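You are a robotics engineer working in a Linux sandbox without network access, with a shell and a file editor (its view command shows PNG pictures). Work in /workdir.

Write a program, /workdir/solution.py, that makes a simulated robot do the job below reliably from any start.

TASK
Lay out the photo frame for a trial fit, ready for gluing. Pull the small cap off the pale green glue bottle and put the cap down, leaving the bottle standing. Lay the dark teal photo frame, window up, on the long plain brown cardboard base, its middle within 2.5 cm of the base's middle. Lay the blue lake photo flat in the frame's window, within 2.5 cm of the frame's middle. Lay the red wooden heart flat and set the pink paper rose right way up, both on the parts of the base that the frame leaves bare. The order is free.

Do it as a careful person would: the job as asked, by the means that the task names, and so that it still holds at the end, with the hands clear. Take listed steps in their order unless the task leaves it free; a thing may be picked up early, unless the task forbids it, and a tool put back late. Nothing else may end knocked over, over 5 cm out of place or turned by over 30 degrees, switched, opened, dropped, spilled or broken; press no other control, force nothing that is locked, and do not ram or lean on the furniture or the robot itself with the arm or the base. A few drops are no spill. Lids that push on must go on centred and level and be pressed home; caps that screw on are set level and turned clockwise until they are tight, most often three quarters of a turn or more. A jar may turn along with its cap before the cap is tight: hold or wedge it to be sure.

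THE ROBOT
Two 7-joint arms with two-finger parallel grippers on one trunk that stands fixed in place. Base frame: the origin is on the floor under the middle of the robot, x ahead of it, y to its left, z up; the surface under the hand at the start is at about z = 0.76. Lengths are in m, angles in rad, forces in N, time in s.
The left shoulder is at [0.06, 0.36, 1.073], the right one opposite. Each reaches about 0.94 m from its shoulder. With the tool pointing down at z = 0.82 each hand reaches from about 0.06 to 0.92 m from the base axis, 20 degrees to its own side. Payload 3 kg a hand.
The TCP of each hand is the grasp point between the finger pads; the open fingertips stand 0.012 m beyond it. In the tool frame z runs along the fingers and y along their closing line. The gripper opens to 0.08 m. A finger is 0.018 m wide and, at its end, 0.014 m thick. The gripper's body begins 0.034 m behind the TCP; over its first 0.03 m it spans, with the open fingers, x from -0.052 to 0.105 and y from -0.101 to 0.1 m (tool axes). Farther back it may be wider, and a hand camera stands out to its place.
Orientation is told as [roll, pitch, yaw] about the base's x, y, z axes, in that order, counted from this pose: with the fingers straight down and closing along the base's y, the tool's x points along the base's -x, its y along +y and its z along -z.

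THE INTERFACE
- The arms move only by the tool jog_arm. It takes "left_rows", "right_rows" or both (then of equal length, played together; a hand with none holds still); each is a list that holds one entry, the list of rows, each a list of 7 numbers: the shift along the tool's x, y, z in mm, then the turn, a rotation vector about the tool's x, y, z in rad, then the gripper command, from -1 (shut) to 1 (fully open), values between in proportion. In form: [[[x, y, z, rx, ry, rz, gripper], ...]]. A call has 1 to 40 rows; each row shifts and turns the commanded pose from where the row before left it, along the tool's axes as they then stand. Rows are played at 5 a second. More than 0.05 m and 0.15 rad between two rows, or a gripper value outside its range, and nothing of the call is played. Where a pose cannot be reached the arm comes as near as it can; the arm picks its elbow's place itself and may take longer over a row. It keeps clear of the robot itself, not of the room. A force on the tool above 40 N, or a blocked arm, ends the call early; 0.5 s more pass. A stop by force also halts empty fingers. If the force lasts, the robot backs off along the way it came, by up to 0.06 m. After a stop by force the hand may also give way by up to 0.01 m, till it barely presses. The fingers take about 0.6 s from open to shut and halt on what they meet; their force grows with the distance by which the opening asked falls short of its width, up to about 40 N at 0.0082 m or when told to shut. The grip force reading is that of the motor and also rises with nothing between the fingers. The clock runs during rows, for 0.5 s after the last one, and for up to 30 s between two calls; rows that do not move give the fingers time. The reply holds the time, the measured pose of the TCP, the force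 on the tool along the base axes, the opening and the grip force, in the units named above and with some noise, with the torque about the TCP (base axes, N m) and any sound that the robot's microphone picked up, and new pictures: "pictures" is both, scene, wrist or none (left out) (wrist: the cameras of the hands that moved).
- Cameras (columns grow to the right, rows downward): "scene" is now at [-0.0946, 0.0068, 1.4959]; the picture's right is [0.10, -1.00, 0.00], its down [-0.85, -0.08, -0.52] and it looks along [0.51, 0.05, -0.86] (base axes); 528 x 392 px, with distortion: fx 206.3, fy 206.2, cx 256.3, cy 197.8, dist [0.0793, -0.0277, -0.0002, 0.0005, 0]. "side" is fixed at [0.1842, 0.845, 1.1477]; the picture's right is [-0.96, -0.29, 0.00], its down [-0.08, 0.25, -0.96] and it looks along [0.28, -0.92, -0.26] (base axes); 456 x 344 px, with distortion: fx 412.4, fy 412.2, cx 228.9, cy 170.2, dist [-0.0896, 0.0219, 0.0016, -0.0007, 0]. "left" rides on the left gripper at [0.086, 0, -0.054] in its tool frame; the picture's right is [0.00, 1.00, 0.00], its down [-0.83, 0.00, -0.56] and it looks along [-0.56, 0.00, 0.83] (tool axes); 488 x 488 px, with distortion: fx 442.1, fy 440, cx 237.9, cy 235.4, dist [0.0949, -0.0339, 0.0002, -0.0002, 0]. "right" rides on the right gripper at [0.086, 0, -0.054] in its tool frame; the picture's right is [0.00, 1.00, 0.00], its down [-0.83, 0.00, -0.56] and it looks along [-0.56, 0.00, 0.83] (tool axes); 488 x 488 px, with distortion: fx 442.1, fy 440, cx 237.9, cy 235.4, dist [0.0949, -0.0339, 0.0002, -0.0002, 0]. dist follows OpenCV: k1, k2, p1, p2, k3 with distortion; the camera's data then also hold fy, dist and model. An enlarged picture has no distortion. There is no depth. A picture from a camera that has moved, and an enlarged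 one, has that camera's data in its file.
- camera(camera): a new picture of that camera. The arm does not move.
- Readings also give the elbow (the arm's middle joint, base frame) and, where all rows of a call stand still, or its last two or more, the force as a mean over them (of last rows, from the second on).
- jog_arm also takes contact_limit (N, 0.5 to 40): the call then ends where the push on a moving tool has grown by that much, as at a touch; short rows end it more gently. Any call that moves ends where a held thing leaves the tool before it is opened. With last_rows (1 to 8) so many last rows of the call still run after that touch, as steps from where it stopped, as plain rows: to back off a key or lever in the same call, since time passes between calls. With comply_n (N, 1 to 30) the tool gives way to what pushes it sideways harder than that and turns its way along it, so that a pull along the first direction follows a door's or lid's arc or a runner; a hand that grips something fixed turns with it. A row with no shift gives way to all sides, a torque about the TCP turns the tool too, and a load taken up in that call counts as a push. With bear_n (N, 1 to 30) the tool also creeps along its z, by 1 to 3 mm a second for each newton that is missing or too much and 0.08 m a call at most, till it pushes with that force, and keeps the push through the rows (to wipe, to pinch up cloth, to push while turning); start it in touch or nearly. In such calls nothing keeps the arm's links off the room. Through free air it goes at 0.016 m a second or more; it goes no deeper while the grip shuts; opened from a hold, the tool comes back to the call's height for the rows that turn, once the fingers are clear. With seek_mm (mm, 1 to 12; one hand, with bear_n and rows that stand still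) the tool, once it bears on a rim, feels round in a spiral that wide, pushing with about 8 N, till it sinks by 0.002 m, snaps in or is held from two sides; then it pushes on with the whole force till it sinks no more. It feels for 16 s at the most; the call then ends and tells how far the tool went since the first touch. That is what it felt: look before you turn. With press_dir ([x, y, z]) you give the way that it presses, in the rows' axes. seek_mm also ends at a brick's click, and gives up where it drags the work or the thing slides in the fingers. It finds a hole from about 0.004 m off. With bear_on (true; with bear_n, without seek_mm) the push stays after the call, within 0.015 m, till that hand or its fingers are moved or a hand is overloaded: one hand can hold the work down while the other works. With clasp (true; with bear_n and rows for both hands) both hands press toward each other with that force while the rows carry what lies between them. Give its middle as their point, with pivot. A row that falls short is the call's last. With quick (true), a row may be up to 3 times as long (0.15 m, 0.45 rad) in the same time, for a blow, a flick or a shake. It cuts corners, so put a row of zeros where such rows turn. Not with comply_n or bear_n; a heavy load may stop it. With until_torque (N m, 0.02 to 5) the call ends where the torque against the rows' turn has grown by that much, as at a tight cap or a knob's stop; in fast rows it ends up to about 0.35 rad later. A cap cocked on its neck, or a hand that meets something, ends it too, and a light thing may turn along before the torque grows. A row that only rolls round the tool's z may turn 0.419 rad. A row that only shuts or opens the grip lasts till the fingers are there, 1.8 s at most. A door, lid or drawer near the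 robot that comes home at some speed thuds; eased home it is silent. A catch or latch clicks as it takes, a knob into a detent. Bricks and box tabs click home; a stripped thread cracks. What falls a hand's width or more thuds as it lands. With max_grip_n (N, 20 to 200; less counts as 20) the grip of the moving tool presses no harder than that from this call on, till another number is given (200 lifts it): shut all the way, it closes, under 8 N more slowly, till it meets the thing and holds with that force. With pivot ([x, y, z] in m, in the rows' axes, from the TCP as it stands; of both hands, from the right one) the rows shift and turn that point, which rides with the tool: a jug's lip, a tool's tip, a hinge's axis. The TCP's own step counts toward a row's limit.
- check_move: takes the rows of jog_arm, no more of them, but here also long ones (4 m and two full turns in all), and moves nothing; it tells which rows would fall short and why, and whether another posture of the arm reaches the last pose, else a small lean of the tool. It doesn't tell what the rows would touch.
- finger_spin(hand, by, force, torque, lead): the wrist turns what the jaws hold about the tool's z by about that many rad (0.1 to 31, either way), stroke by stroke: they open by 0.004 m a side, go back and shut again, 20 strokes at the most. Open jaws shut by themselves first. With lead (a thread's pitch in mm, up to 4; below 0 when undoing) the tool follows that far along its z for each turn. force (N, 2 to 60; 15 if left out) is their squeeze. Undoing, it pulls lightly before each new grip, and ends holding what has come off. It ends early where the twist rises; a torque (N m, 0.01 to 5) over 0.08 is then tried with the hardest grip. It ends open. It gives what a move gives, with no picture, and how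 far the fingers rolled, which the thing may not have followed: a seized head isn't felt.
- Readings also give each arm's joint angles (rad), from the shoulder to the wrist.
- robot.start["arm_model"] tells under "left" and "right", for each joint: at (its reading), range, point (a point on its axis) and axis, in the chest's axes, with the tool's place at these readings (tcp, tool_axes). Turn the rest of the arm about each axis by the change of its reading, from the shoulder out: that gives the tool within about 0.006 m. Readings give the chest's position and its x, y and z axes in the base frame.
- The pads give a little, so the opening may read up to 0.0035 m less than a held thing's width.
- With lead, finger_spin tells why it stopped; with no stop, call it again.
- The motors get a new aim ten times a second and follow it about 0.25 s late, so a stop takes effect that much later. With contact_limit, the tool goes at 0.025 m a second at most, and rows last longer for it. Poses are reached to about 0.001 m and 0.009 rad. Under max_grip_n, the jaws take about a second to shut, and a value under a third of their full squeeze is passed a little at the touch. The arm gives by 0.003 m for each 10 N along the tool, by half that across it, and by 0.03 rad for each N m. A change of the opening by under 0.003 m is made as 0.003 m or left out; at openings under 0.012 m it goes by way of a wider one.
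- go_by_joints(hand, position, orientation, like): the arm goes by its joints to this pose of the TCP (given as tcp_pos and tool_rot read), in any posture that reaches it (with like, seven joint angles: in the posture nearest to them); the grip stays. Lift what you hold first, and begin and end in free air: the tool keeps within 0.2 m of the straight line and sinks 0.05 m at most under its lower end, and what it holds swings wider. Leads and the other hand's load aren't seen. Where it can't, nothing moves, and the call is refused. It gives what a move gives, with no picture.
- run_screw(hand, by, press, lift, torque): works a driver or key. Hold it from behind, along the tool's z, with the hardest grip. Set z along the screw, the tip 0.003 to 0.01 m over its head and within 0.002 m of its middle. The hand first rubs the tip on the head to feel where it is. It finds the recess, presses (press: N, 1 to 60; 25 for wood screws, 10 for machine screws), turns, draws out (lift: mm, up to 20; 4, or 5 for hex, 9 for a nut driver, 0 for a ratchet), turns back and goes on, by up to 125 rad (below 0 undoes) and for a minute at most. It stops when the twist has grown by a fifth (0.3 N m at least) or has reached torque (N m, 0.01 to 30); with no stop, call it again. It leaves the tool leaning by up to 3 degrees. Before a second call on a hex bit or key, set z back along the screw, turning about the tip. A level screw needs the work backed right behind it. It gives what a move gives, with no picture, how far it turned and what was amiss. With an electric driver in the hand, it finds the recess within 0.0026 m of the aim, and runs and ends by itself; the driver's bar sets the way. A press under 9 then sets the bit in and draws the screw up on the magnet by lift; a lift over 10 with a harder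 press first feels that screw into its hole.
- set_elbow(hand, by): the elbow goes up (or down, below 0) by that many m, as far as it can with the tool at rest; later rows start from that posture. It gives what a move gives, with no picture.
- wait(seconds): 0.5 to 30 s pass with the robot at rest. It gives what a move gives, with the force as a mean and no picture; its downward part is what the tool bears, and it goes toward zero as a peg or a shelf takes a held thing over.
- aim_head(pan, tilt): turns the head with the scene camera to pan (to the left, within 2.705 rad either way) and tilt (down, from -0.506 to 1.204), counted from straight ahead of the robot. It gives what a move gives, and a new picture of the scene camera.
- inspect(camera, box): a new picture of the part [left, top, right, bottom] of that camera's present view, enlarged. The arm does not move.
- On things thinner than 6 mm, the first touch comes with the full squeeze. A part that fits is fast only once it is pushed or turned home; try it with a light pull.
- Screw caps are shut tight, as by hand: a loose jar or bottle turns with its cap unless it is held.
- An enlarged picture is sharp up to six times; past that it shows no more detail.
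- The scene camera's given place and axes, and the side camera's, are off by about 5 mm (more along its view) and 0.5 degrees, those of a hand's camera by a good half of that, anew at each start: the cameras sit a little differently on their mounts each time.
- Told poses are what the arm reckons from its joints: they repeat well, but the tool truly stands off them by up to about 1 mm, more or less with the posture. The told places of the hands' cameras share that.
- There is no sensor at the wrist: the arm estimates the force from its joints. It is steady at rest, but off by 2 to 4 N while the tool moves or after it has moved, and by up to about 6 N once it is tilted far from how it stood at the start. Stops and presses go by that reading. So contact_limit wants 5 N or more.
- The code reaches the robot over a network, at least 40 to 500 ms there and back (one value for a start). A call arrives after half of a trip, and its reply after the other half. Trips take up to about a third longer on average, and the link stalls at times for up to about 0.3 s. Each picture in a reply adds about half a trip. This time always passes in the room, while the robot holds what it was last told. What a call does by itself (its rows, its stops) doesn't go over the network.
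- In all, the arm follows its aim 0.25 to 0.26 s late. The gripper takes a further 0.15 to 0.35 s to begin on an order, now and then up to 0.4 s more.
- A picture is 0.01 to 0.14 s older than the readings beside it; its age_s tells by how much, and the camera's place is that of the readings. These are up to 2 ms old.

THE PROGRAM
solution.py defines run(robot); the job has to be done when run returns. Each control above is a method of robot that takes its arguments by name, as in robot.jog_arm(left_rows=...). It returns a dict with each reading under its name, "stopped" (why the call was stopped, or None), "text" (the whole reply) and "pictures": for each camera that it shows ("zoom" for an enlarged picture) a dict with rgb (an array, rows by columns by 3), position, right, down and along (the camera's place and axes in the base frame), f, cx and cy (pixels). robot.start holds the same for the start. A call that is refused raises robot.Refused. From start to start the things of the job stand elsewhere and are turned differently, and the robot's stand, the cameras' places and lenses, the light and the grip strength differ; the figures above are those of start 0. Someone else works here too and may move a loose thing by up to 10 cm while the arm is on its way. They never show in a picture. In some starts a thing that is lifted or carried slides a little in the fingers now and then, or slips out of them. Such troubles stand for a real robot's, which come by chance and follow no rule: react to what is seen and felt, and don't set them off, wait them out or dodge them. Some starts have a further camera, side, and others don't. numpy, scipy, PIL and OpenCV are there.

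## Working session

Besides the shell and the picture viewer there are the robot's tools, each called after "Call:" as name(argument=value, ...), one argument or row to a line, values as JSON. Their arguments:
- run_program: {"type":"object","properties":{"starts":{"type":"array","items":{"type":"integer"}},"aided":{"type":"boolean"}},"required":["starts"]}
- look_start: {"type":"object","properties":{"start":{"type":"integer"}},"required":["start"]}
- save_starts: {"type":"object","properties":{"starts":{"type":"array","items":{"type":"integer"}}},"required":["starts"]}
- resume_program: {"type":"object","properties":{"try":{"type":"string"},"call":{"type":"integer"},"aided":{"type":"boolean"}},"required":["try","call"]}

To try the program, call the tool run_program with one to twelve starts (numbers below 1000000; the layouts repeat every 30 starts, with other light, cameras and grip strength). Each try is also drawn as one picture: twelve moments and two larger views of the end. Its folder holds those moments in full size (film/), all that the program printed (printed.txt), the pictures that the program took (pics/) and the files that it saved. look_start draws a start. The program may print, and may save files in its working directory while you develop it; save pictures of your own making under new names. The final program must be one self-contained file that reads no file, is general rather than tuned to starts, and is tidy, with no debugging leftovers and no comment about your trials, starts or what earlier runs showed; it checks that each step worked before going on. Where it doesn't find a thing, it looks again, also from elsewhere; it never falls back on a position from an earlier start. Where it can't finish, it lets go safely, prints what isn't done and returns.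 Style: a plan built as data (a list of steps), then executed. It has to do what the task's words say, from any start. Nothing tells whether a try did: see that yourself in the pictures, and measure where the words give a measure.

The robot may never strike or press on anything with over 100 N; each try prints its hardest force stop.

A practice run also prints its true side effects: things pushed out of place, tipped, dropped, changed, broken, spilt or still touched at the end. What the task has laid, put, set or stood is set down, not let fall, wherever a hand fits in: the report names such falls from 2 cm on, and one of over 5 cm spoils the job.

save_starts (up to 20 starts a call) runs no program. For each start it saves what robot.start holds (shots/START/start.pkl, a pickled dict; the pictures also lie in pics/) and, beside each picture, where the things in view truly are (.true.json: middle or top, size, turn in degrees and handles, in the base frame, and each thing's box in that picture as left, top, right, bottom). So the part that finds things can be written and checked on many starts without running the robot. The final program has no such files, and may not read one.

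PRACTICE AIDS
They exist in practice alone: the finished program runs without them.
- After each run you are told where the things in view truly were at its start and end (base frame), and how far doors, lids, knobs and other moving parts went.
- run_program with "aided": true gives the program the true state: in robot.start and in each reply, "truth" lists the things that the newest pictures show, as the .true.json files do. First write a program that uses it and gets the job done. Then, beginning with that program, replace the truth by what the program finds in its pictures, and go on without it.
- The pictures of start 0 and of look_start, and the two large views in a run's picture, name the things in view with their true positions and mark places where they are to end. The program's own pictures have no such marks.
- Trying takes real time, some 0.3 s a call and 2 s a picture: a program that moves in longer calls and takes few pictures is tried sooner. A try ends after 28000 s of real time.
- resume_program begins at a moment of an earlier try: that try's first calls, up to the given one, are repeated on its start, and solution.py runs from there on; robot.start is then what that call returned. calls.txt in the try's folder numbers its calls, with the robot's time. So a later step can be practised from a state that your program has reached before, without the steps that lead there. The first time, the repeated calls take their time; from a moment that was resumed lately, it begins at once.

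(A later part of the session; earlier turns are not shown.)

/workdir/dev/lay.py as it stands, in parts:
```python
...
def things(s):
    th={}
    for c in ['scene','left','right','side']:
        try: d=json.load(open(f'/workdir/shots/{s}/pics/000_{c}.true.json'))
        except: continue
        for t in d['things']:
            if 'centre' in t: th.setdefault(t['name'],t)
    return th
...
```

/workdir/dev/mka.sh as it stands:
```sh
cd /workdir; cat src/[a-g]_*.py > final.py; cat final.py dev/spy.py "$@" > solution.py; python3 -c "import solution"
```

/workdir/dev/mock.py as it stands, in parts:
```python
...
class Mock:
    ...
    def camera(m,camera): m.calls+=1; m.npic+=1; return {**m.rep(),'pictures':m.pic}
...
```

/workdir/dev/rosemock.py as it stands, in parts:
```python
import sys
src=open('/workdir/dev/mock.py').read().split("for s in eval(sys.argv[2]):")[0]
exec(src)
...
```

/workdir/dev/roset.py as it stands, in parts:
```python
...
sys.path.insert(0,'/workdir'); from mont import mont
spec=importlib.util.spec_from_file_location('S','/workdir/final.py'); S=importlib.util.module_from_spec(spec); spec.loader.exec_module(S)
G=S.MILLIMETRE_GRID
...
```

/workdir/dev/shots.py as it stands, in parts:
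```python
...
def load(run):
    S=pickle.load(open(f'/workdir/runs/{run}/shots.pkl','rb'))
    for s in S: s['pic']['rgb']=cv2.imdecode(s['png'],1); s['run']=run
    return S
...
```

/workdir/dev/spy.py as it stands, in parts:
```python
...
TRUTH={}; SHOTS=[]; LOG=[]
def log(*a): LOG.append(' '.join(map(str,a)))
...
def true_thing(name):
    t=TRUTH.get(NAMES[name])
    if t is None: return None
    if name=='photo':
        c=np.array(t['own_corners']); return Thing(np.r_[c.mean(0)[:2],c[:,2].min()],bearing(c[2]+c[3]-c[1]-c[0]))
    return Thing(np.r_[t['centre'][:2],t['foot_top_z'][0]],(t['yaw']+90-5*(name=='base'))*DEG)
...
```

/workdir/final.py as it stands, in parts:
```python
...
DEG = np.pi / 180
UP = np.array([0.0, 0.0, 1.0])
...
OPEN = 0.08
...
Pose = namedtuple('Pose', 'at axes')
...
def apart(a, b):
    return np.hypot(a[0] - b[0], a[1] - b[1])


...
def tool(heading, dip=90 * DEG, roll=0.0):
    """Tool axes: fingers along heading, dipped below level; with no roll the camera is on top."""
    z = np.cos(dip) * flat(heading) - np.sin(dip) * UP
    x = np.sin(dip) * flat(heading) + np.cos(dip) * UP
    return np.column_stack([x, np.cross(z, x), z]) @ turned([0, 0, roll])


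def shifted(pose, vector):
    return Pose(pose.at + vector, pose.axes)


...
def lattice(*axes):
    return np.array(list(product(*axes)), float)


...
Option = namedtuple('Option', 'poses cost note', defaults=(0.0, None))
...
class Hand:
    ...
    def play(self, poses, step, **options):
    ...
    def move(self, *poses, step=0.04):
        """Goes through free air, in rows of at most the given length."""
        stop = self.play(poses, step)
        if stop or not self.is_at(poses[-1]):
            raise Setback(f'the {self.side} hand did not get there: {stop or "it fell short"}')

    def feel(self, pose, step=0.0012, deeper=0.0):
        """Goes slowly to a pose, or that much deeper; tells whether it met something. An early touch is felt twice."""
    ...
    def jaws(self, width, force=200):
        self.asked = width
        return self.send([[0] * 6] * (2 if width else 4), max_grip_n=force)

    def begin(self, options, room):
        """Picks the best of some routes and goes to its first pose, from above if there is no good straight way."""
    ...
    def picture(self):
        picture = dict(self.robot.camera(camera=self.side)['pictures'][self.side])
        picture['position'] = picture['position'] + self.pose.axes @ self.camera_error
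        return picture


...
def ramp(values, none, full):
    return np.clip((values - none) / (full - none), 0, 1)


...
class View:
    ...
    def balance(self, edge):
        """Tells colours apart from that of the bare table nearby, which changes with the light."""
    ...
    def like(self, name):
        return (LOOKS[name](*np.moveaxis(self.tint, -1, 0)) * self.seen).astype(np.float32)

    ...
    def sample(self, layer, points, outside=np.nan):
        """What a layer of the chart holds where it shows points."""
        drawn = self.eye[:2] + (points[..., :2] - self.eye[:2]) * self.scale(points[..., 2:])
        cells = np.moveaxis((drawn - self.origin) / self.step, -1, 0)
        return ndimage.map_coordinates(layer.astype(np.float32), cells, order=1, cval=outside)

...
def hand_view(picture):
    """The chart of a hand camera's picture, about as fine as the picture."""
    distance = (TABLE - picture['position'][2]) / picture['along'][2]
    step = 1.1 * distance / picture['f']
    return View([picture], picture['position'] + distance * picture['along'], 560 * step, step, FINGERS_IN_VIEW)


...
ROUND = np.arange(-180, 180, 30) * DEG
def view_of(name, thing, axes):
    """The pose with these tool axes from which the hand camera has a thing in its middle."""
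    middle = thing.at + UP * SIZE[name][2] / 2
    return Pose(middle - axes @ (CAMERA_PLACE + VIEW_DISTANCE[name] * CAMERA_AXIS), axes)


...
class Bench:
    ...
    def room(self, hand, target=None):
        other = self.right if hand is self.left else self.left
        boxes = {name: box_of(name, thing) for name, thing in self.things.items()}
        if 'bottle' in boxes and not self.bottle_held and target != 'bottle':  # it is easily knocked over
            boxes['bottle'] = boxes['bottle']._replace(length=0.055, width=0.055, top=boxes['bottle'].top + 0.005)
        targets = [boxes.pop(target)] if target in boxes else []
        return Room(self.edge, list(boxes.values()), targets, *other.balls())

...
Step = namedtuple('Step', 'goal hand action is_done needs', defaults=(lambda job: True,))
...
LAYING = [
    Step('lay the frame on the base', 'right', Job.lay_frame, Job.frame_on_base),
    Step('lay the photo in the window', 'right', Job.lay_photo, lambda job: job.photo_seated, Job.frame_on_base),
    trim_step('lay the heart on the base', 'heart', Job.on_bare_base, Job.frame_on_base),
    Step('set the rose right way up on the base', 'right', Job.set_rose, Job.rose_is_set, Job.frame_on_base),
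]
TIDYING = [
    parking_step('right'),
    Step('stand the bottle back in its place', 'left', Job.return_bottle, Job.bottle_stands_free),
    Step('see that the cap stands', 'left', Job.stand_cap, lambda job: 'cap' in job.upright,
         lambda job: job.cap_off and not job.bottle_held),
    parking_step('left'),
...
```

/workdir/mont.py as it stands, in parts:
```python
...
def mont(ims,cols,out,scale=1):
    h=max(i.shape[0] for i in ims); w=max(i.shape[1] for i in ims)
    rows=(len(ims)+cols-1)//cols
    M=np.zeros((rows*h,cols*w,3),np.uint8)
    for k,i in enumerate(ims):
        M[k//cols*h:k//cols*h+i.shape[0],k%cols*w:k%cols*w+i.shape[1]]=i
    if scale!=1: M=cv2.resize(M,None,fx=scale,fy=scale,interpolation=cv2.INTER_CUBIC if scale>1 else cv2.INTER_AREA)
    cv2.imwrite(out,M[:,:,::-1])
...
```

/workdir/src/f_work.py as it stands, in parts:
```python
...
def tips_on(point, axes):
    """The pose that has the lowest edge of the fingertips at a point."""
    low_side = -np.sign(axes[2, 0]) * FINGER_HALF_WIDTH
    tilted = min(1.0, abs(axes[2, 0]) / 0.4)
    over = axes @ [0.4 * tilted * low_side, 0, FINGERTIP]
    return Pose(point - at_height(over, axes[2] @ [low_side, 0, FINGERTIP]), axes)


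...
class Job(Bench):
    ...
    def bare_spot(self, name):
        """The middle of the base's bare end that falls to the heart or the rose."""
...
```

View /tmp/m.png

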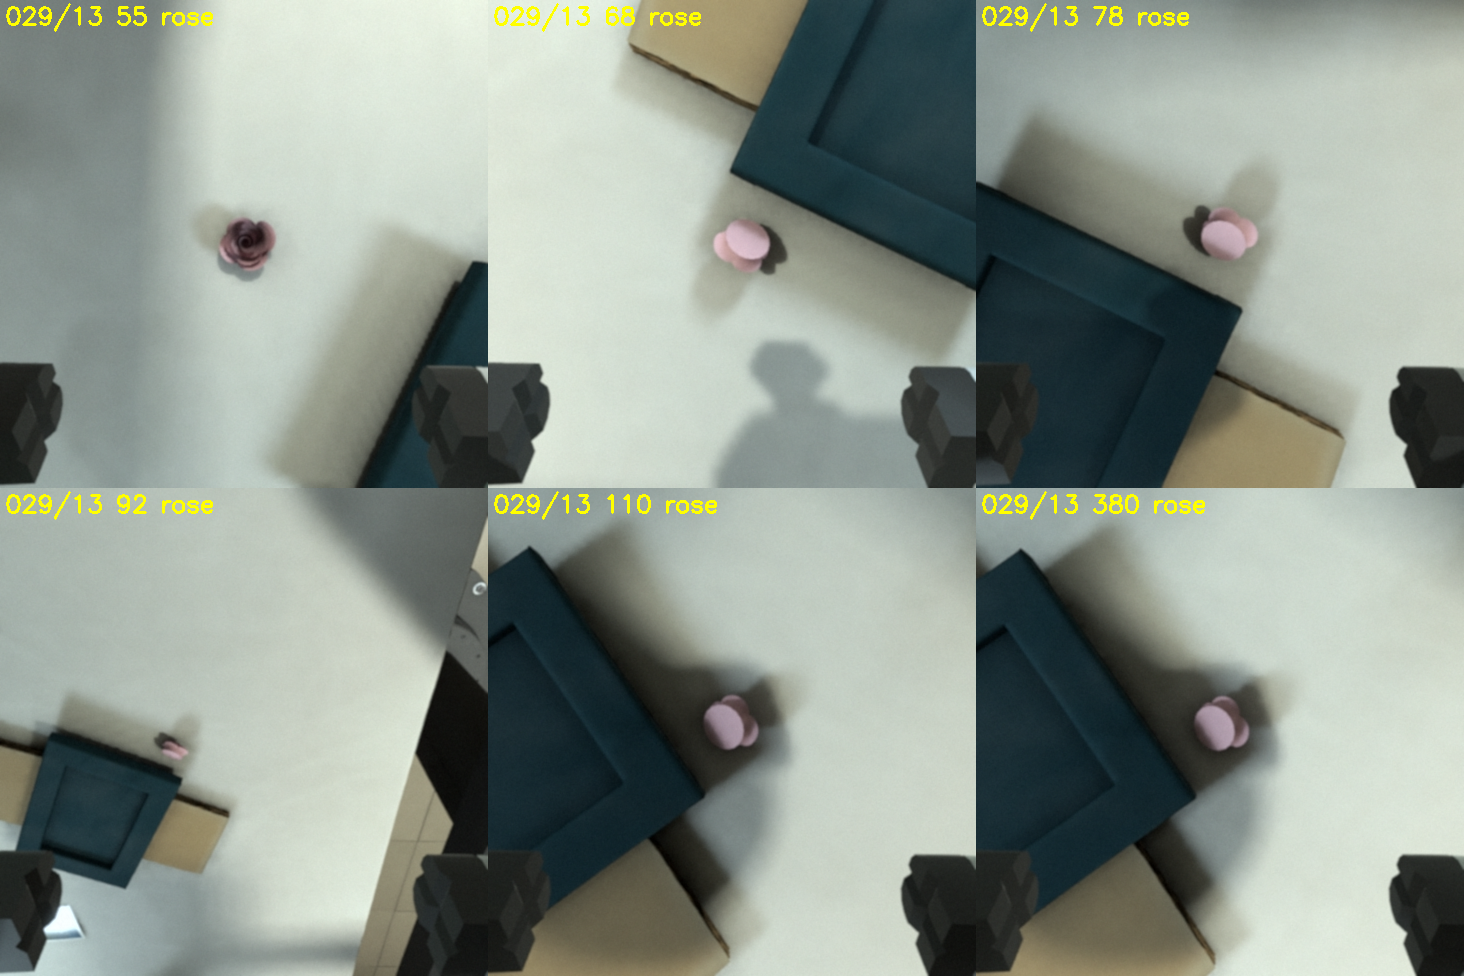

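```bash
cd /workdir/dev && cat > /tmp/ev.py <<'EOF'
import sys,numpy as np,cv2,importlib.util
sys.path.insert(0,'/workdir/dev'); import shots
sys.path.insert(0,'/workdir'); from mont import mont
spec=importlib.util.spec_from_file_location('S','/workdir/final.py'); S=importlib.util.module_from_spec(spec); spec.loader.exec_module(S)
ims=[]
for a in sys.argv[1:]:
    run,*sel=a.split(':')
    for s in shots.load(run):
        if str(s['call']) not in sel: continue
        v=S.hand_view(s['pic']).balance(s['edge']); t=s['truth']['rose'][0] if s['truth']['rose'] else s['known']['rose'][0]
        P=S.lattice(np.linspace(-.035,.035,175),np.linspace(-.035,.035,175),[0.006]).reshape(175,175,3)+t
        rgb=np.dstack([np.exp(v.sample(v.logs[...,k],P,2))-8 for k in range(3)]).clip(0,255).astype(np.uint8)
        def g(l,a,b): return np.repeat((S.ramp(v.sample(l,P,0),a,b)*255).astype(np.uint8)[...,None],3,2)
        ims+=[rgb,g(v.like('rose'),0,1),g(v.tint[...,0],0,0.5),g(v.tint[...,1],-.2,0.2),g(v.tint[...,0]+v.tint[...,1],-.1,0.6),g(v.tint[...,2],-2.5,0)]
mont(ims,6,'/tmp/m.png',1.0)
EOF
python3 /tmp/ev.py 029_start13:55:68:78:110 029_start5:70:84 029_start20:84:96
```

```text
(no output)
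```

View /tmp/m.png

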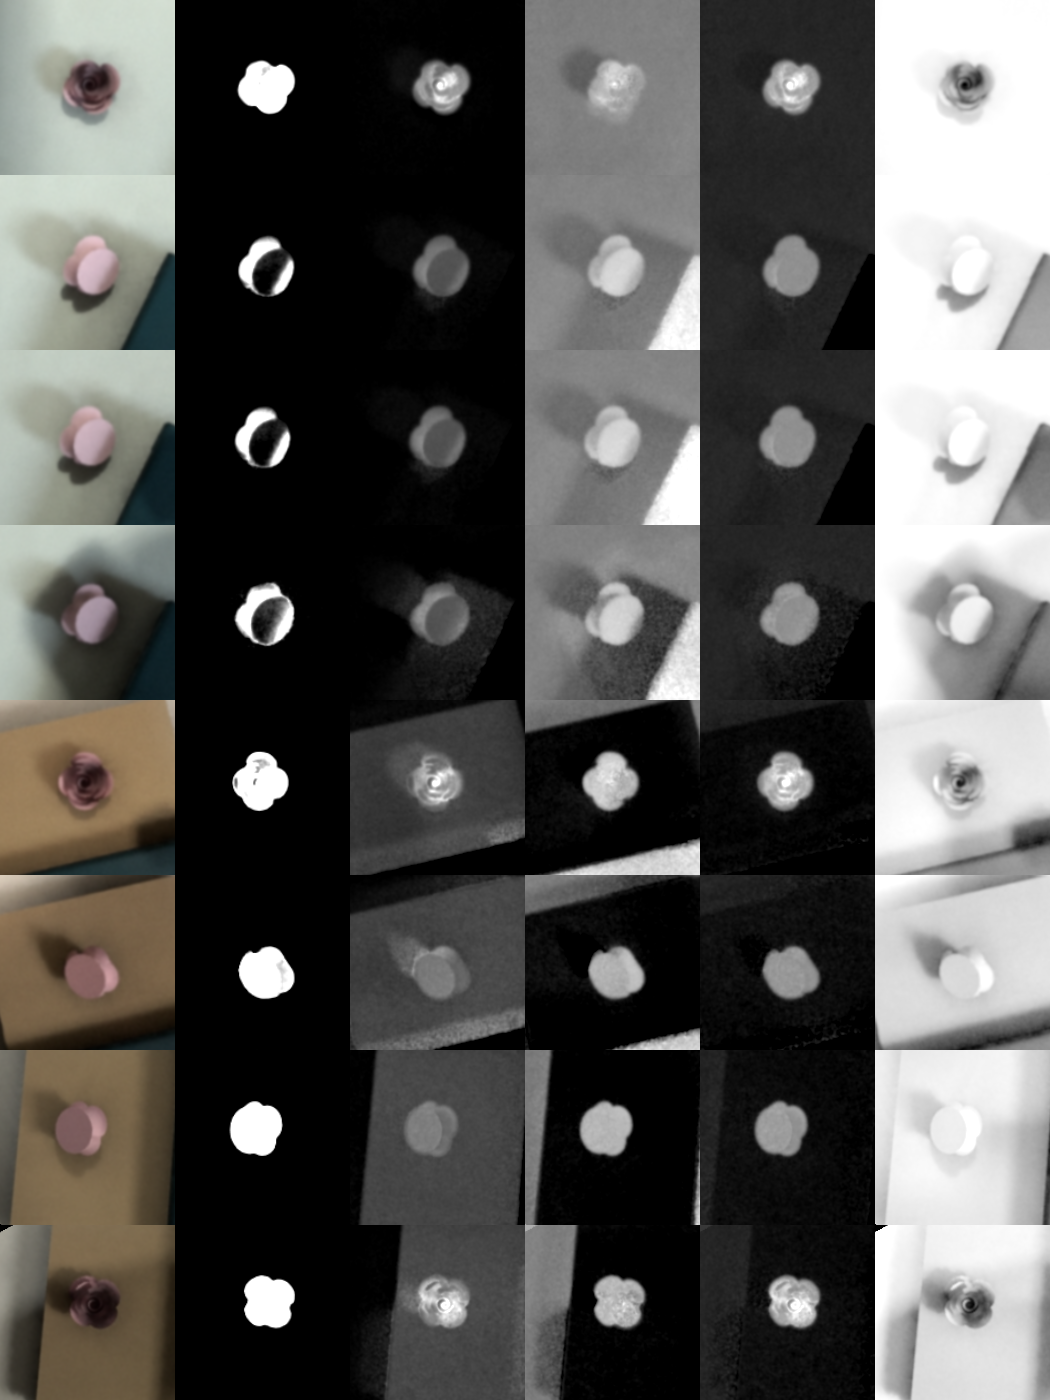

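```bash
cd /workdir && cat > dev/exp_rose3.py <<'EOF'

# ======== development only: top views of the rose, upright and overturned
def rose_tilt(): return TRUTH['rolled paper rose']['tilt']
def top_look(job,ways=ROUND,tag='rosetop'):
    hand=job.right
    for _ in range(2):
        t=true_thing('rose'); job.things['rose']=t; hand.asked=OPEN
        hand.begin([Option([view_of('rose',t,tool(way,56*DEG))]) for way in ways],job.room(hand,'rose'))
        job.robot.tag=tag; hand.picture(); job.robot.tag='x'
        log('TOP',job.robot.n,{k:v for k,v in TRUTH['rolled paper rose'].items() if k in('centre','yaw','tilt')})
        if apart(true_thing('rose').at,t.at)<0.01: break
    return true_thing('rose')
def around(job):
    for w in (0,120,240): top_look(job,(w+np.array([-30,0,30]))*DEG)
def experiment(job):
    hand=job.right; rng=np.random.default_rng(job.robot.n+int(1e5*job.edge)); around(job); done=0
    for k in range(5):
        t=true_thing('rose'); opts=[]
        goal=t.at if done==0 else job.bare_spot('rose')
        for way,w2 in product(ROUND,ROUND):
            grip=tips_on(t.at+0.001*UP,tool(way,116*DEG)); end=Pose(goal+0.058*UP,tool(w2,12*DEG))
            opts.append(Option([shifted(grip,0.03*UP),grip,shifted(grip,0.05*UP),shifted(end,0.015*UP),end],rng.uniform(0,0.5)))
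        opts=[opts[i] for i in rng.choice(len(opts),50,replace=False)]
        hand.asked=0.045; _,grip,lifted,over,end=hand.begin(opts,job.room(hand,'rose')).poses
        hand.feel(grip,step=0.003); hand.jaws(0,20)
        hand.play([lifted,over],0.02); hand.play([end],0.006); hand.jaws(0.045); hand.move(shifted(hand.pose,0.05*UP),step=0.015)
        job.robot.camera(camera='scene'); top_look(job)
        if rose_tilt()>100: around(job); break
    job.reviewed=True
TRIES=1
UNCAPPING=LAYING=TIDYING=[]
PLAN=[PLAN[0],Step('exp','right',experiment,lambda job:job.reviewed)]
EOF
sh dev/mka.sh dev/exp_rose3.py
```

```text
(no output)
```

Call:
run_program(
  starts=[31,32,33,34,36,37,38,39,40,43,44,65],
  aided=true,
)

```text
start 31: the program ran to its end; ended at 87 s after 51 calls; force stops 0; side effects: rose tipped; rose tipped; rose was pushed out of place; rose was pushed out of place; picture: runs/030_start31/film.png
truly, at the start (base frame, m): glue bottle middle [0.726, 0.083, 0.824], turned 149.0 degrees; photo frame middle [0.363, -0.037, 0.765], turned -90.0 degrees; cardboard base top [0.503, -0.298, 0.77], turned 174.0 degrees; lake photo middle [0.6, -0.06, 0.761], its own corners [[0.548, -0.034, 0.76], [0.556, -0.098, 0.76], [0.652, -0.086, 0.76], [0.644, -0.023, 0.76]], 100% lying open; wooden heart middle [0.678, -0.354, 0.762], turned -167.0 degrees; cardboard base middle [0.504, -0.296, 0.765], turned 177.0 degrees; rolled paper rose middle [0.412, -0.364, 0.766], turned 61.0 degrees; glue bottle cap middle [0.726, 0.083, 0.88], turned 149.0 degrees; cardboard dress cut-out middle [0.655, 0.235, 0.762], turned -85.0 degrees; cardboard strut middle [0.7, 0.31, 0.762], turned -102.0 degrees; masking tape roll middle [0.78, -0.25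, 0.769], turned -90.0 degrees; glue pot lid middle [0.915, 0.2, 0.807], turned -90.0 degrees; green paper sheet middle [0.65, -0.568, 0.762], its own corners [[0.541, -0.423, 0.761], [0.549, -0.718, 0.77], [0.759, -0.711, 0.774], [0.751, -0.417, 0.761]], 100% lying open; glue brush middle [0.816, 0.343, 0.765], turned -86.0 degrees; glue pot middle [0.915, 0.2, 0.785], turned -90.0 degrees; marked backing board middle [0.71, 0.435, 0.762], turned -4.0 degrees
truly, at the end (base frame, m): glue bottle middle [0.726, 0.083, 0.824], turned 149.0 degrees; photo frame middle [0.363, -0.037, 0.765], turned -90.0 degrees; cardboard base top [0.503, -0.298, 0.77], turned 174.0 degrees; lake photo middle [0.6, -0.06, 0.761], its own corners [[0.548, -0.034, 0.76], [0.556, -0.098, 0.76], [0.652, -0.086, 0.76], [0.644, -0.023, 0.76]], 100% lying open; wooden heart middle [0.678, -0.354, 0.762], turned -167.0 degrees; cardboard base middle [0.504, -0.296, 0.765], turned 177.0 degrees; rolled paper rose middle [0.412, -0.364, 0.766], turned 61.0 degrees; rolled paper rose middle [0.572, -0.781, 0.767], turned -125.0 degrees; rolled paper rose middle [0.617, -0.822, 0.767], turned 69.0 degrees; wooden star middle [0.696, -0.826, 0.762], turned -50.0 degrees; wooden star middle [0.71, -0.772, 0.762], turned -80.0 degrees; green paper sheet middle [0.65, -0.568, 0.762], its own corners [[0.541, -0.423, 0.761], [0.549, -0.718, 0.77], [0.759, -0.711, 0.774], [0.751, -0.417, 0.761]], 100% lying open; ruler middle [0.815, -0.6, 0.761], turned -91.0 degrees; glue stick in the gun middle [0.93, -0.713, 0.87], slid to 0.0 (shut 0.0, open 0.052); poppies photo middle [0.575, 0.46, 0.762], its own corners [[0.532, 0.499, 0.76], [0.522, 0.436, 0.76], [0.618, 0.421, 0.76], [0.628, 0.484, 0.76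]], 100% lying open; hot glue gun middle [0.93, -0.645, 0.82], turned 90.0 degrees
truly, parts that move: glue gun trigger slides from 0 (shut) to 11 (open) mm: -0 at the start, -0 to -0 on the way, -0 at the end; glue gun stand turns from 0 (shut) to 95 (open) degrees: 0.2 at the start, 0.2 to 0.2 on the way, 0.2 at the end; glue stick in the gun slides from 0 (shut) to 52 (open) mm: 0 at the start, 0 to 0 on the way, 0 at the end
Trying to exp: no clear way for the right arm.
All done.

start 32: the program ran to its end; ended at 71 s after 35 calls; force stops 0; side effects: rose tipped; rose was dropped, not set down; rolled paper rose was let fall 5 cm into its place; picture: runs/030_start32/film.png
truly, at the start (base frame, m): glue bottle middle [0.859, 0.038, 0.824], turned -29.0 degrees; photo frame middle [0.469, 0.002, 0.765], turned -90.0 degrees; cardboard base top [0.644, -0.196, 0.77], turned -172.0 degrees; lake photo middle [0.75, -0.01, 0.761], its own corners [[0.698, 0.016, 0.76], [0.706, -0.048, 0.76], [0.802, -0.036, 0.76], [0.794, 0.027, 0.76]], 100% lying open; wooden heart middle [0.817, -0.244, 0.762], turned -131.0 degrees; cardboard base middle [0.644, -0.194, 0.765], turned -168.0 degrees; rolled paper rose middle [0.549, -0.397, 0.766], turned 6.0 degrees; glue bottle cap middle [0.859, 0.038, 0.88], turned -29.0 degrees; cardboard dress cut-out middle [0.805, 0.285, 0.762], turned -85.0 degrees
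truly, at the end (base frame, m): glue bottle middle [0.859, 0.038, 0.824], turned -29.0 degrees; photo frame middle [0.469, 0.002, 0.765], turned -90.0 degrees; cardboard base top [0.644, -0.196, 0.77], turned -172.0 degrees; lake photo middle [0.75, -0.01, 0.761], its own corners [[0.698, 0.016, 0.76], [0.706, -0.048, 0.76], [0.802, -0.036, 0.76], [0.794, 0.027, 0.76]], 100% lying open; wooden heart middle [0.817, -0.244, 0.762], turned -131.0 degrees; cardboard base middle [0.644, -0.194, 0.765], turned -168.0 degrees; rolled paper rose middle [0.556, -0.395, 0.767], turned 175.0 degrees; green paper sheet middle [0.8, -0.518, 0.762], its own corners [[0.691, -0.373, 0.761], [0.699, -0.668, 0.77], [0.909, -0.662, 0.774], [0.901, -0.367, 0.761]], 100% lying open; masking tape roll middle [0.93, -0.2, 0.769], turned -90.0 degrees; ruler middle [0.965, -0.55, 0.761], turned -91.0 degrees
All done.

start 33: the program ran to its end; ended at 59 s after 30 calls; force stops 0; side effects: rose tipped; rose was dropped, not set down; rolled paper rose was let fall 5 cm into its place; picture: runs/030_start33/film.png
truly, at the start (base frame, m): glue bottle middle [0.661, 0.194, 0.824], turned -39.0 degrees; photo frame middle [0.508, -0.033, 0.765], turned -90.0 degrees; cardboard base top [0.63, -0.26, 0.77], turned -4.0 degrees; lake photo middle [0.75, -0.11, 0.761], its own corners [[0.698, -0.084, 0.76], [0.706, -0.148, 0.76], [0.802, -0.136, 0.76], [0.794, -0.072, 0.76]], 100% lying open; wooden heart middle [0.842, -0.278, 0.762], turned 83.0 degrees; cardboard base middle [0.629, -0.262, 0.765], turned 0.0 degrees; rolled paper rose middle [0.594, -0.463, 0.766], turned 120.0 degrees; glue bottle cap middle [0.661, 0.194, 0.88], turned -39.0 degrees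; cardboard dress cut-out middle [0.805, 0.185, 0.762], turned -85.0 degrees; poppies photo middle [0.725, 0.41, 0.762], its own corners [[0.682, 0.449, 0.76], [0.672, 0.386, 0.76], [0.768, 0.371, 0.76], [0.778, 0.434, 0.76]], 100% lying open; cardboard strut middle [0.85, 0.26, 0.762], turned -102.0 degrees
truly, at the end (base frame, m): glue bottle middle [0.661, 0.194, 0.824], turned -39.0 degrees; photo frame middle [0.508, -0.033, 0.765], turned -90.0 degrees; cardboard base top [0.63, -0.26, 0.77], turned -4.0 degrees; lake photo middle [0.75, -0.11, 0.761], its own corners [[0.698, -0.084, 0.76], [0.706, -0.148, 0.76], [0.802, -0.136, 0.76], [0.794, -0.072, 0.76]], 100% lying open; wooden heart middle [0.842, -0.278, 0.762], turned 83.0 degrees; cardboard base middle [0.629, -0.262, 0.765], turned 0.0 degrees; rolled paper rose middle [0.6, -0.474, 0.767], turned 87.0 degrees; green paper sheet middle [0.8, -0.618, 0.762], its own corners [[0.691, -0.473, 0.761], [0.699, -0.768, 0.77], [0.909, -0.761, 0.774], [0.901, -0.467, 0.761]], 100% lying open; masking tape roll middle [0.93, -0.3, 0.769], turned -90.0 degrees; glue bottle cap middle [0.661, 0.194, 0.88], turned -39.0 degrees
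All done.

start 34: the program ran to its end; ended at 74 s after 34 calls; force stops 0; side effects: rose tipped; rose was dropped, not set down; rolled paper rose was let fall 5 cm into its place; picture: runs/030_start34/film.png
truly, at the start (base frame, m): glue bottle middle [0.684, 0.081, 0.824], turned 171.0 degrees; photo frame middle [0.56, 0.103, 0.765], turned -90.0 degrees; cardboard base top [0.683, -0.184, 0.77], turned -146.0 degrees; lake photo middle [0.75, -0.01, 0.761], its own corners [[0.698, 0.016, 0.76], [0.706, -0.048, 0.76], [0.802, -0.036, 0.76], [0.794, 0.027, 0.76]], 100% lying open; wooden heart middle [0.872, -0.288, 0.762], turned -4.0 degrees; cardboard base middle [0.682, -0.182, 0.765], turned -142.0 degrees; rolled paper rose middle [0.517, -0.299, 0.766], turned -150.0 degrees; glue bottle cap middle [0.684, 0.081, 0.88], turned 171.0 degrees; masking tape roll middle [0.93, -0.2, 0.769], turned -90.0 degrees
truly, at the end (base frame, m): glue bottle middle [0.684, 0.081, 0.824], turned 171.0 degrees; photo frame middle [0.56, 0.103, 0.765], turned -90.0 degrees; cardboard base top [0.683, -0.184, 0.77], turned -146.0 degrees; lake photo middle [0.75, -0.01, 0.761], its own corners [[0.698, 0.016, 0.76], [0.706, -0.048, 0.76], [0.802, -0.036, 0.76], [0.794, 0.027, 0.76]], 100% lying open; wooden heart middle [0.872, -0.288, 0.762], turned -4.0 degrees; cardboard base middle [0.682, -0.182, 0.765], turned -142.0 degrees; rolled paper rose middle [0.52, -0.292, 0.767], turned 50.0 degrees; green paper sheet middle [0.8, -0.518, 0.762], its own corners [[0.691, -0.373, 0.761], [0.699, -0.668, 0.77], [0.909, -0.662, 0.774], [0.901, -0.367, 0.761]], 100% lying open; glue bottle cap middle [0.684, 0.081, 0.88], turned 171.0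 degrees; masking tape roll middle [0.93, -0.2, 0.769], turned -90.0 degrees
All done.

start 36: the program ran to its end; ended at 54 s after 32 calls; force stops 0; side effects: rose tipped; rolled paper rose was let fall 4 cm into its place; picture: runs/030_start36/film.png
truly, at the start (base frame, m): glue bottle middle [0.759, 0.309, 0.824], turned -31.0 degrees; photo frame middle [0.507, -0.017, 0.765], turned -90.0 degrees; cardboard base top [0.68, -0.21, 0.77], turned -4.0 degrees; lake photo middle [0.8, -0.06, 0.761], its own corners [[0.748, -0.034, 0.76], [0.756, -0.098, 0.76], [0.852, -0.086, 0.76], [0.844, -0.023, 0.76]], 100% lying open; wooden heart middle [0.853, -0.257, 0.762], turned 104.0 degrees; cardboard base middle [0.679, -0.212, 0.765], turned 0.0 degrees; rolled paper rose middle [0.584, -0.239, 0.766], turned 56.0 degrees; glue bottle cap middle [0.759, 0.309, 0.88], turned -31.0 degrees; cardboard dress cut-out middle [0.855, 0.235, 0.762], turned -85.0 degrees; poppies photo middle [0.775, 0.46, 0.762], its own corners [[0.732, 0.499, 0.76], [0.722, 0.436, 0.76], [0.818, 0.421, 0.76], [0.828, 0.484, 0.76]], 100% lying open; masking tape roll middle [0.98, -0.25, 0.769], turned -90.0 degrees; cardboard strut middle [0.9, 0.31, 0.762], turned -102.0 degrees
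truly, at the end (base frame, m): glue bottle middle [0.759, 0.309, 0.824], turned -31.0 degrees; photo frame middle [0.507, -0.017, 0.765], turned -90.0 degrees; cardboard base top [0.68, -0.21, 0.77], turned -4.0 degrees; lake photo middle [0.8, -0.06, 0.761], its own corners [[0.748, -0.034, 0.76], [0.756, -0.098, 0.76], [0.852, -0.086, 0.76], [0.844, -0.023, 0.76]], 100% lying open; wooden heart middle [0.853, -0.257, 0.762], turned 104.0 degrees; cardboard base middle [0.679, -0.212, 0.765], turned 0.0 degrees; rolled paper rose middle [0.583, -0.249, 0.767], turned 90.0 degrees; masking tape roll middle [0.98, -0.25, 0.769], turned -90.0 degrees; green paper sheet middle [0.85, -0.568, 0.762], its own corners [[0.741, -0.423, 0.761], [0.749, -0.718, 0.77], [0.959, -0.712, 0.774], [0.951, -0.417, 0.761]], 100% lying open
All done.

start 37: the program ran to its end; ended at 55 s after 32 calls; force stops 0; side effects: rose tipped; rose was dropped, not set down; rolled paper rose was let fall 5 cm into its place; picture: runs/030_start37/film.png
truly, at the start (base frame, m): glue bottle middle [0.712, 0.216, 0.824], turned -69.0 degrees; photo frame middle [0.509, -0.041, 0.765], turned -90.0 degrees; cardboard base top [0.689, -0.205, 0.77], turned 102.0 degrees; lake photo middle [0.8, -0.06, 0.761], its own corners [[0.748, -0.034, 0.76], [0.756, -0.098, 0.76], [0.852, -0.086, 0.76], [0.844, -0.023, 0.76]], 100% lying open; wooden heart middle [0.804, -0.369, 0.762], turned -102.0 degrees; cardboard base middle [0.691, -0.205, 0.765], turned 106.0 degrees; rolled paper rose middle [0.498, -0.252, 0.766], turned -163.0 degrees; glue bottle cap middle [0.712, 0.216, 0.88], turned -69.0 degrees
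truly, at the end (base frame, m): glue bottle middle [0.712, 0.216, 0.824], turned -69.0 degrees; photo frame middle [0.509, -0.041, 0.765], turned -90.0 degrees; cardboard base top [0.689, -0.205, 0.77], turned 102.0 degrees; lake photo middle [0.8, -0.06, 0.761], its own corners [[0.748, -0.034, 0.76], [0.756, -0.098, 0.76], [0.852, -0.086, 0.76], [0.844, -0.023, 0.76]], 100% lying open; wooden heart middle [0.804, -0.369, 0.762], turned -102.0 degrees; cardboard base middle [0.691, -0.205, 0.765], turned 106.0 degrees; rolled paper rose middle [0.507, -0.249, 0.767], turned 73.0 degrees; masking tape roll middle [0.98, -0.25, 0.769], turned -90.0 degrees
All done.

start 38: the program ran to its end; ended at 65 s after 32 calls; force stops 0; side effects: rose tipped; rose was dropped, not set down; rolled paper rose was let fall 5 cm into its place; picture: runs/030_start38/film.png
truly, at the start (base frame, m): glue bottle middle [0.783, 0.173, 0.824], turned 68.0 degrees; photo frame middle [0.459, 0.106, 0.765], turned -90.0 degrees; cardboard base top [0.573, -0.179, 0.77], turned -102.0 degrees; lake photo middle [0.65, -0.01, 0.761], its own corners [[0.598, 0.016, 0.76], [0.606, -0.048, 0.76], [0.702, -0.036, 0.76], [0.694, 0.028, 0.76]], 100% lying open; wooden heart middle [0.744, -0.303, 0.762], turned 156.0 degrees; cardboard base middle [0.571, -0.178, 0.765], turned -99.0 degrees; rolled paper rose middle [0.503, -0.311, 0.766], turned -60.0 degrees; glue bottle cap middle [0.783, 0.173, 0.88], turned 68.0 degrees; cardboard dress cut-out middle [0.705, 0.285, 0.762], turned -85.0 degrees; cardboard strut middle [0.75, 0.36, 0.762], turned -102.0 degrees; poppies photo middle [0.625, 0.51, 0.762], its own corners [[0.582, 0.549, 0.76], [0.572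, 0.486, 0.76], [0.668, 0.471, 0.76], [0.678, 0.534, 0.76]], 100% lying open; masking tape roll middle [0.83, -0.2, 0.769], turned -90.0 degrees; green paper sheet middle [0.7, -0.518, 0.762], its own corners [[0.591, -0.373, 0.761], [0.599, -0.668, 0.77], [0.809, -0.661, 0.774], [0.801, -0.367, 0.761]], 100% lying open; marked backing board middle [0.76, 0.485, 0.762], turned -4.0 degrees
truly, at the end (base frame, m): glue bottle middle [0.783, 0.173, 0.824], turned 68.0 degrees; photo frame middle [0.459, 0.106, 0.765], turned -90.0 degrees; cardboard base top [0.573, -0.179, 0.77], turned -102.0 degrees; lake photo middle [0.65, -0.01, 0.761], its own corners [[0.598, 0.016, 0.76], [0.606, -0.048, 0.76], [0.702, -0.036, 0.76], [0.694, 0.028, 0.76]], 100% lying open; wooden heart middle [0.744, -0.303, 0.762], turned 156.0 degrees; cardboard base middle [0.571, -0.178, 0.765], turned -99.0 degrees; rolled paper rose middle [0.511, -0.313, 0.767], turned -33.0 degrees; green paper sheet middle [0.7, -0.518, 0.762], its own corners [[0.591, -0.373, 0.761], [0.599, -0.668, 0.77], [0.809, -0.661, 0.774], [0.801, -0.367, 0.761]], 100% lying open; masking tape roll middle [0.83, -0.2, 0.769], turned -90.0 degrees; ruler middle [0.865, -0.55, 0.761], turned -91.0 degrees; poppies photo middle [0.625, 0.51, 0.762], its own corners [[0.582, 0.549, 0.76], [0.572, 0.486, 0.76], [0.668, 0.471, 0.76], [0.678, 0.534, 0.76]], 100% lying open
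All done.

start 39: the program ran to its end; ended at 58 s after 34 calls; force stops 0; side effects: rose tipped; rolled paper rose was let fall 4 cm into its place; picture: runs/030_start39/film.png
truly, at the start (base frame, m): glue bottle middle [0.801, 0.102, 0.824], turned 27.0 degrees; photo frame middle [0.608, -0.005, 0.765], turned -90.0 degrees; cardboard base top [0.63, -0.21, 0.77], turned -4.0 degrees; lake photo middle [0.75, -0.06, 0.761], its own corners [[0.698, -0.034, 0.76], [0.706, -0.098, 0.76], [0.802, -0.086, 0.76], [0.794, -0.023, 0.76]], 100% lying open; wooden heart middle [0.775, -0.251, 0.762], turned 133.0 degrees; cardboard base middle [0.629, -0.212, 0.765], turned 0.0 degrees; rolled paper rose middle [0.516, -0.382, 0.766], turned -10.0 degrees; glue bottle cap middle [0.801, 0.102, 0.88], turned 27.0 degrees; cardboard dress cut-out middle [0.805, 0.235, 0.762], turned -85.0 degrees; poppies photo middle [0.725, 0.46, 0.762], its own corners [[0.682, 0.499, 0.76], [0.672, 0.436, 0.76], [0.768, 0.421, 0.76], [0.778, 0.484, 0.76]], 100% lying open; cardboard strut middle [0.85, 0.31, 0.762], turned -102.0 degrees; marked backing board middle [0.86, 0.435, 0.762], turned -4.0 degrees
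truly, at the end (base frame, m): glue bottle middle [0.801, 0.102, 0.824], turned 27.0 degrees; photo frame middle [0.608, -0.005, 0.765], turned -90.0 degrees; cardboard base top [0.63, -0.21, 0.77], turned -4.0 degrees; lake photo middle [0.75, -0.06, 0.761], its own corners [[0.698, -0.034, 0.76], [0.706, -0.098, 0.76], [0.802, -0.086, 0.76], [0.794, -0.023, 0.76]], 100% lying open; wooden heart middle [0.775, -0.251, 0.762], turned 133.0 degrees; cardboard base middle [0.629, -0.212, 0.765], turned 0.0 degrees; rolled paper rose middle [0.521, -0.377, 0.767], turned -85.0 degrees; green paper sheet middle [0.8, -0.568, 0.762], its own corners [[0.691, -0.423, 0.761], [0.699, -0.718, 0.77], [0.909, -0.712, 0.774], [0.901, -0.417, 0.761]], 100% lying open; masking tape roll middle [0.93, -0.25, 0.769], turned -90.0 degrees
All done.

start 40: the program ran to its end; ended at 53 s after 32 calls; force stops 0; side effects: rose tipped; rolled paper rose was let fall 4 cm into its place; picture: runs/030_start40/film.png
truly, at the start (base frame, m): glue bottle middle [0.75, 0.106, 0.824], turned 121.0 degrees; photo frame middle [0.431, -0.006, 0.765], turned -90.0 degrees; cardboard base top [0.63, -0.26, 0.77], turned -4.0 degrees; lake photo middle [0.75, -0.11, 0.761], its own corners [[0.698, -0.084, 0.76], [0.706, -0.148, 0.76], [0.802, -0.136, 0.76], [0.794, -0.073, 0.76]], 100% lying open; wooden heart middle [0.743, -0.282, 0.762], turned 86.0 degrees; cardboard base middle [0.629, -0.262, 0.765], turned 0.0 degrees; rolled paper rose middle [0.581, -0.418, 0.766], turned 37.0 degrees; glue bottle cap middle [0.75, 0.106, 0.88], turned 121.0 degrees; cardboard dress cut-out middle [0.805, 0.185, 0.762], turned -85.0 degrees
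truly, at the end (base frame, m): glue bottle middle [0.75, 0.106, 0.824], turned 121.0 degrees; photo frame middle [0.431, -0.006, 0.765], turned -90.0 degrees; cardboard base top [0.63, -0.26, 0.77], turned -4.0 degrees; lake photo middle [0.75, -0.11, 0.761], its own corners [[0.698, -0.084, 0.76], [0.706, -0.148, 0.76], [0.802, -0.136, 0.76], [0.794, -0.073, 0.76]], 100% lying open; wooden heart middle [0.743, -0.282, 0.762], turned 86.0 degrees; cardboard base middle [0.629, -0.262, 0.765], turned 0.0 degrees; rolled paper rose middle [0.578, -0.424, 0.767], turned 16.0 degrees; green paper sheet middle [0.8, -0.618, 0.762], its own corners [[0.691, -0.473, 0.761], [0.699, -0.768, 0.77], [0.909, -0.762, 0.774], [0.901, -0.467, 0.761]], 100% lying open; masking tape roll middle [0.93, -0.3, 0.769], turned -90.0 degrees
All done.

start 43: the program ran to its end; ended at 70 s after 36 calls; force stops 0; side effects: rose tipped; rose was dropped, not set down; rolled paper rose was let fall 5 cm into its place; picture: runs/030_start43/film.png
truly, at the start (base frame, m): glue bottle middle [0.581, 0.216, 0.824], turned 5.0 degrees; photo frame middle [0.397, 0.036, 0.765], turned -90.0 degrees; cardboard base top [0.549, -0.201, 0.77], turned 67.0 degrees; lake photo middle [0.65, -0.01, 0.761], its own corners [[0.598, 0.016, 0.76], [0.606, -0.048, 0.76], [0.702, -0.036, 0.76], [0.694, 0.028, 0.76]], 100% lying open; wooden heart middle [0.747, -0.222, 0.762], turned -51.0 degrees; cardboard base middle [0.551, -0.202, 0.765], turned 71.0 degrees; rolled paper rose middle [0.462, -0.346, 0.766], turned 151.0 degrees; glue bottle cap middle [0.581, 0.216, 0.88], turned 5.0 degrees; masking tape roll middle [0.83, -0.2, 0.769], turned -90.0 degrees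; green paper sheet middle [0.7, -0.518, 0.762], its own corners [[0.591, -0.373, 0.761], [0.599, -0.668, 0.77], [0.809, -0.661, 0.774], [0.801, -0.367, 0.761]], 100% lying open; cardboard dress cut-out middle [0.705, 0.285, 0.762], turned -85.0 degrees
truly, at the end (base frame, m): glue bottle middle [0.581, 0.216, 0.824], turned 5.0 degrees; photo frame middle [0.397, 0.036, 0.765], turned -90.0 degrees; cardboard base top [0.549, -0.201, 0.77], turned 67.0 degrees; lake photo middle [0.65, -0.01, 0.761], its own corners [[0.598, 0.016, 0.76], [0.606, -0.048, 0.76], [0.702, -0.036, 0.76], [0.694, 0.028, 0.76]], 100% lying open; wooden heart middle [0.747, -0.222, 0.762], turned -51.0 degrees; cardboard base middle [0.551, -0.202, 0.765], turned 71.0 degrees; rolled paper rose middle [0.473, -0.342, 0.767], turned 167.0 degrees; green paper sheet middle [0.7, -0.518, 0.762], its own corners [[0.591, -0.373, 0.761], [0.599, -0.668, 0.77], [0.809, -0.661, 0.774], [0.801, -0.367, 0.761]], 100% lying open; masking tape roll middle [0.83, -0.2, 0.769], turned -90.0 degrees; glue bottle cap middle [0.581, 0.216, 0.88], turned 5.0 degrees; ruler middle [0.865, -0.55, 0.761], turned -91.0 degrees; poppies photo middle [0.625, 0.51, 0.762], its own corners [[0.582, 0.549, 0.76], [0.572, 0.486, 0.76], [0.668, 0.471, 0.76], [0.678, 0.534, 0.76]], 100% lying open
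All done.

start 44: the program ran to its end; ended at 63 s after 38 calls; force stops 0; side effects: rose tipped; rose was dropped, not set down; rolled paper rose was let fall 5 cm into its place; picture: runs/030_start44/film.png
truly, at the start (base frame, m): glue bottle middle [0.644, 0.012, 0.824], turned -133.0 degrees; photo frame middle [0.482, -0.029, 0.765], turned -90.0 degrees; cardboard base top [0.594, -0.177, 0.77], turned 80.0 degrees; lake photo middle [0.7, -0.06, 0.761], its own corners [[0.648, -0.034, 0.76], [0.656, -0.098, 0.76], [0.752, -0.086, 0.76], [0.744, -0.023, 0.76]], 100% lying open; wooden heart middle [0.69, -0.288, 0.762], turned -85.0 degrees; cardboard base middle [0.596, -0.178, 0.765], turned 84.0 degrees; rolled paper rose middle [0.443, -0.321, 0.766], turned 75.0 degrees; glue bottle cap middle [0.644, 0.012, 0.88], turned -133.0 degrees; cardboard dress cut-out middle [0.755, 0.235, 0.762], turned -85.0 degrees; cardboard strut middle [0.8, 0.31, 0.762], turned -102.0 degrees; poppies photo middle [0.675, 0.46, 0.762], its own corners [[0.632, 0.499, 0.76], [0.622, 0.436, 0.76], [0.718, 0.421, 0.76], [0.728, 0.484, 0.76]], 100% lying open; marked backing board middle [0.81, 0.435, 0.762], turned -4.0 degrees
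truly, at the end (base frame, m): glue bottle middle [0.644, 0.012, 0.824], turned -133.0 degrees; photo frame middle [0.482, -0.029, 0.765], turned -90.0 degrees; cardboard base top [0.594, -0.177, 0.77], turned 80.0 degrees; lake photo middle [0.7, -0.06, 0.761], its own corners [[0.648, -0.034, 0.76], [0.656, -0.098, 0.76], [0.752, -0.086, 0.76], [0.744, -0.023, 0.76]], 100% lying open; wooden heart middle [0.69, -0.288, 0.762], turned -85.0 degrees; cardboard base middle [0.596, -0.178, 0.765], turned 84.0 degrees; rolled paper rose middle [0.446, -0.315, 0.767], turned -92.0 degrees; glue bottle cap middle [0.644, 0.012, 0.88], turned -133.0 degrees; green paper sheet middle [0.75, -0.568, 0.762], its own corners [[0.641, -0.423, 0.761], [0.649, -0.718, 0.77], [0.859, -0.712, 0.774], [0.851, -0.417, 0.761]], 100% lying open; masking tape roll middle [0.88, -0.25, 0.769], turned -90.0 degrees
All done.

start 65: the program ran to its end; ended at 85 s after 47 calls; force stops 0; side effects: rose tipped; rolled paper rose was let fall 4 cm into its place; picture: runs/030_start65/film.png
truly, at the start (base frame, m): glue bottle middle [0.687, 0.16, 0.824], turned 105.0 degrees; photo frame middle [0.513, -0.051, 0.765], turned -90.0 degrees; cardboard base top [0.71, -0.234, 0.77], turned -75.0 degrees; lake photo middle [0.8, -0.06, 0.761], its own corners [[0.748, -0.034, 0.76], [0.756, -0.098, 0.76], [0.852, -0.086, 0.76], [0.844, -0.022, 0.76]], 100% lying open; wooden heart middle [0.831, -0.379, 0.762], turned -63.0 degrees; cardboard base middle [0.708, -0.234, 0.765], turned -71.0 degrees; rolled paper rose middle [0.538, -0.293, 0.766], turned 153.0 degrees; glue bottle cap middle [0.687, 0.16, 0.88], turned 105.0 degrees; cardboard dress cut-out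 middle [0.855, 0.235, 0.762], turned -85.0 degrees; cardboard strut middle [0.9, 0.31, 0.762], turned -102.0 degrees; poppies photo middle [0.775, 0.46, 0.762], its own corners [[0.732, 0.499, 0.76], [0.722, 0.436, 0.76], [0.818, 0.421, 0.76], [0.828, 0.484, 0.76]], 100% lying open; marked backing board middle [0.91, 0.435, 0.762], turned -4.0 degrees
truly, at the end (base frame, m): glue bottle middle [0.687, 0.16, 0.824], turned 105.0 degrees; photo frame middle [0.513, -0.051, 0.765], turned -90.0 degrees; cardboard base top [0.71, -0.234, 0.77], turned -75.0 degrees; lake photo middle [0.8, -0.06, 0.761], its own corners [[0.748, -0.034, 0.76], [0.756, -0.098, 0.76], [0.852, -0.086, 0.76], [0.844, -0.022, 0.76]], 100% lying open; wooden heart middle [0.831, -0.379, 0.762], turned -63.0 degrees; cardboard base middle [0.708, -0.234, 0.765], turned -71.0 degrees; rolled paper rose middle [0.513, -0.346, 0.767], turned -46.0 degrees; green paper sheet middle [0.85, -0.568, 0.762], its own corners [[0.741, -0.423, 0.761], [0.749, -0.718, 0.77], [0.959, -0.711, 0.774], [0.951, -0.417, 0.761]], 100% lying open; masking tape roll middle [0.98, -0.25, 0.769], turned -90.0 degrees
All done.
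```

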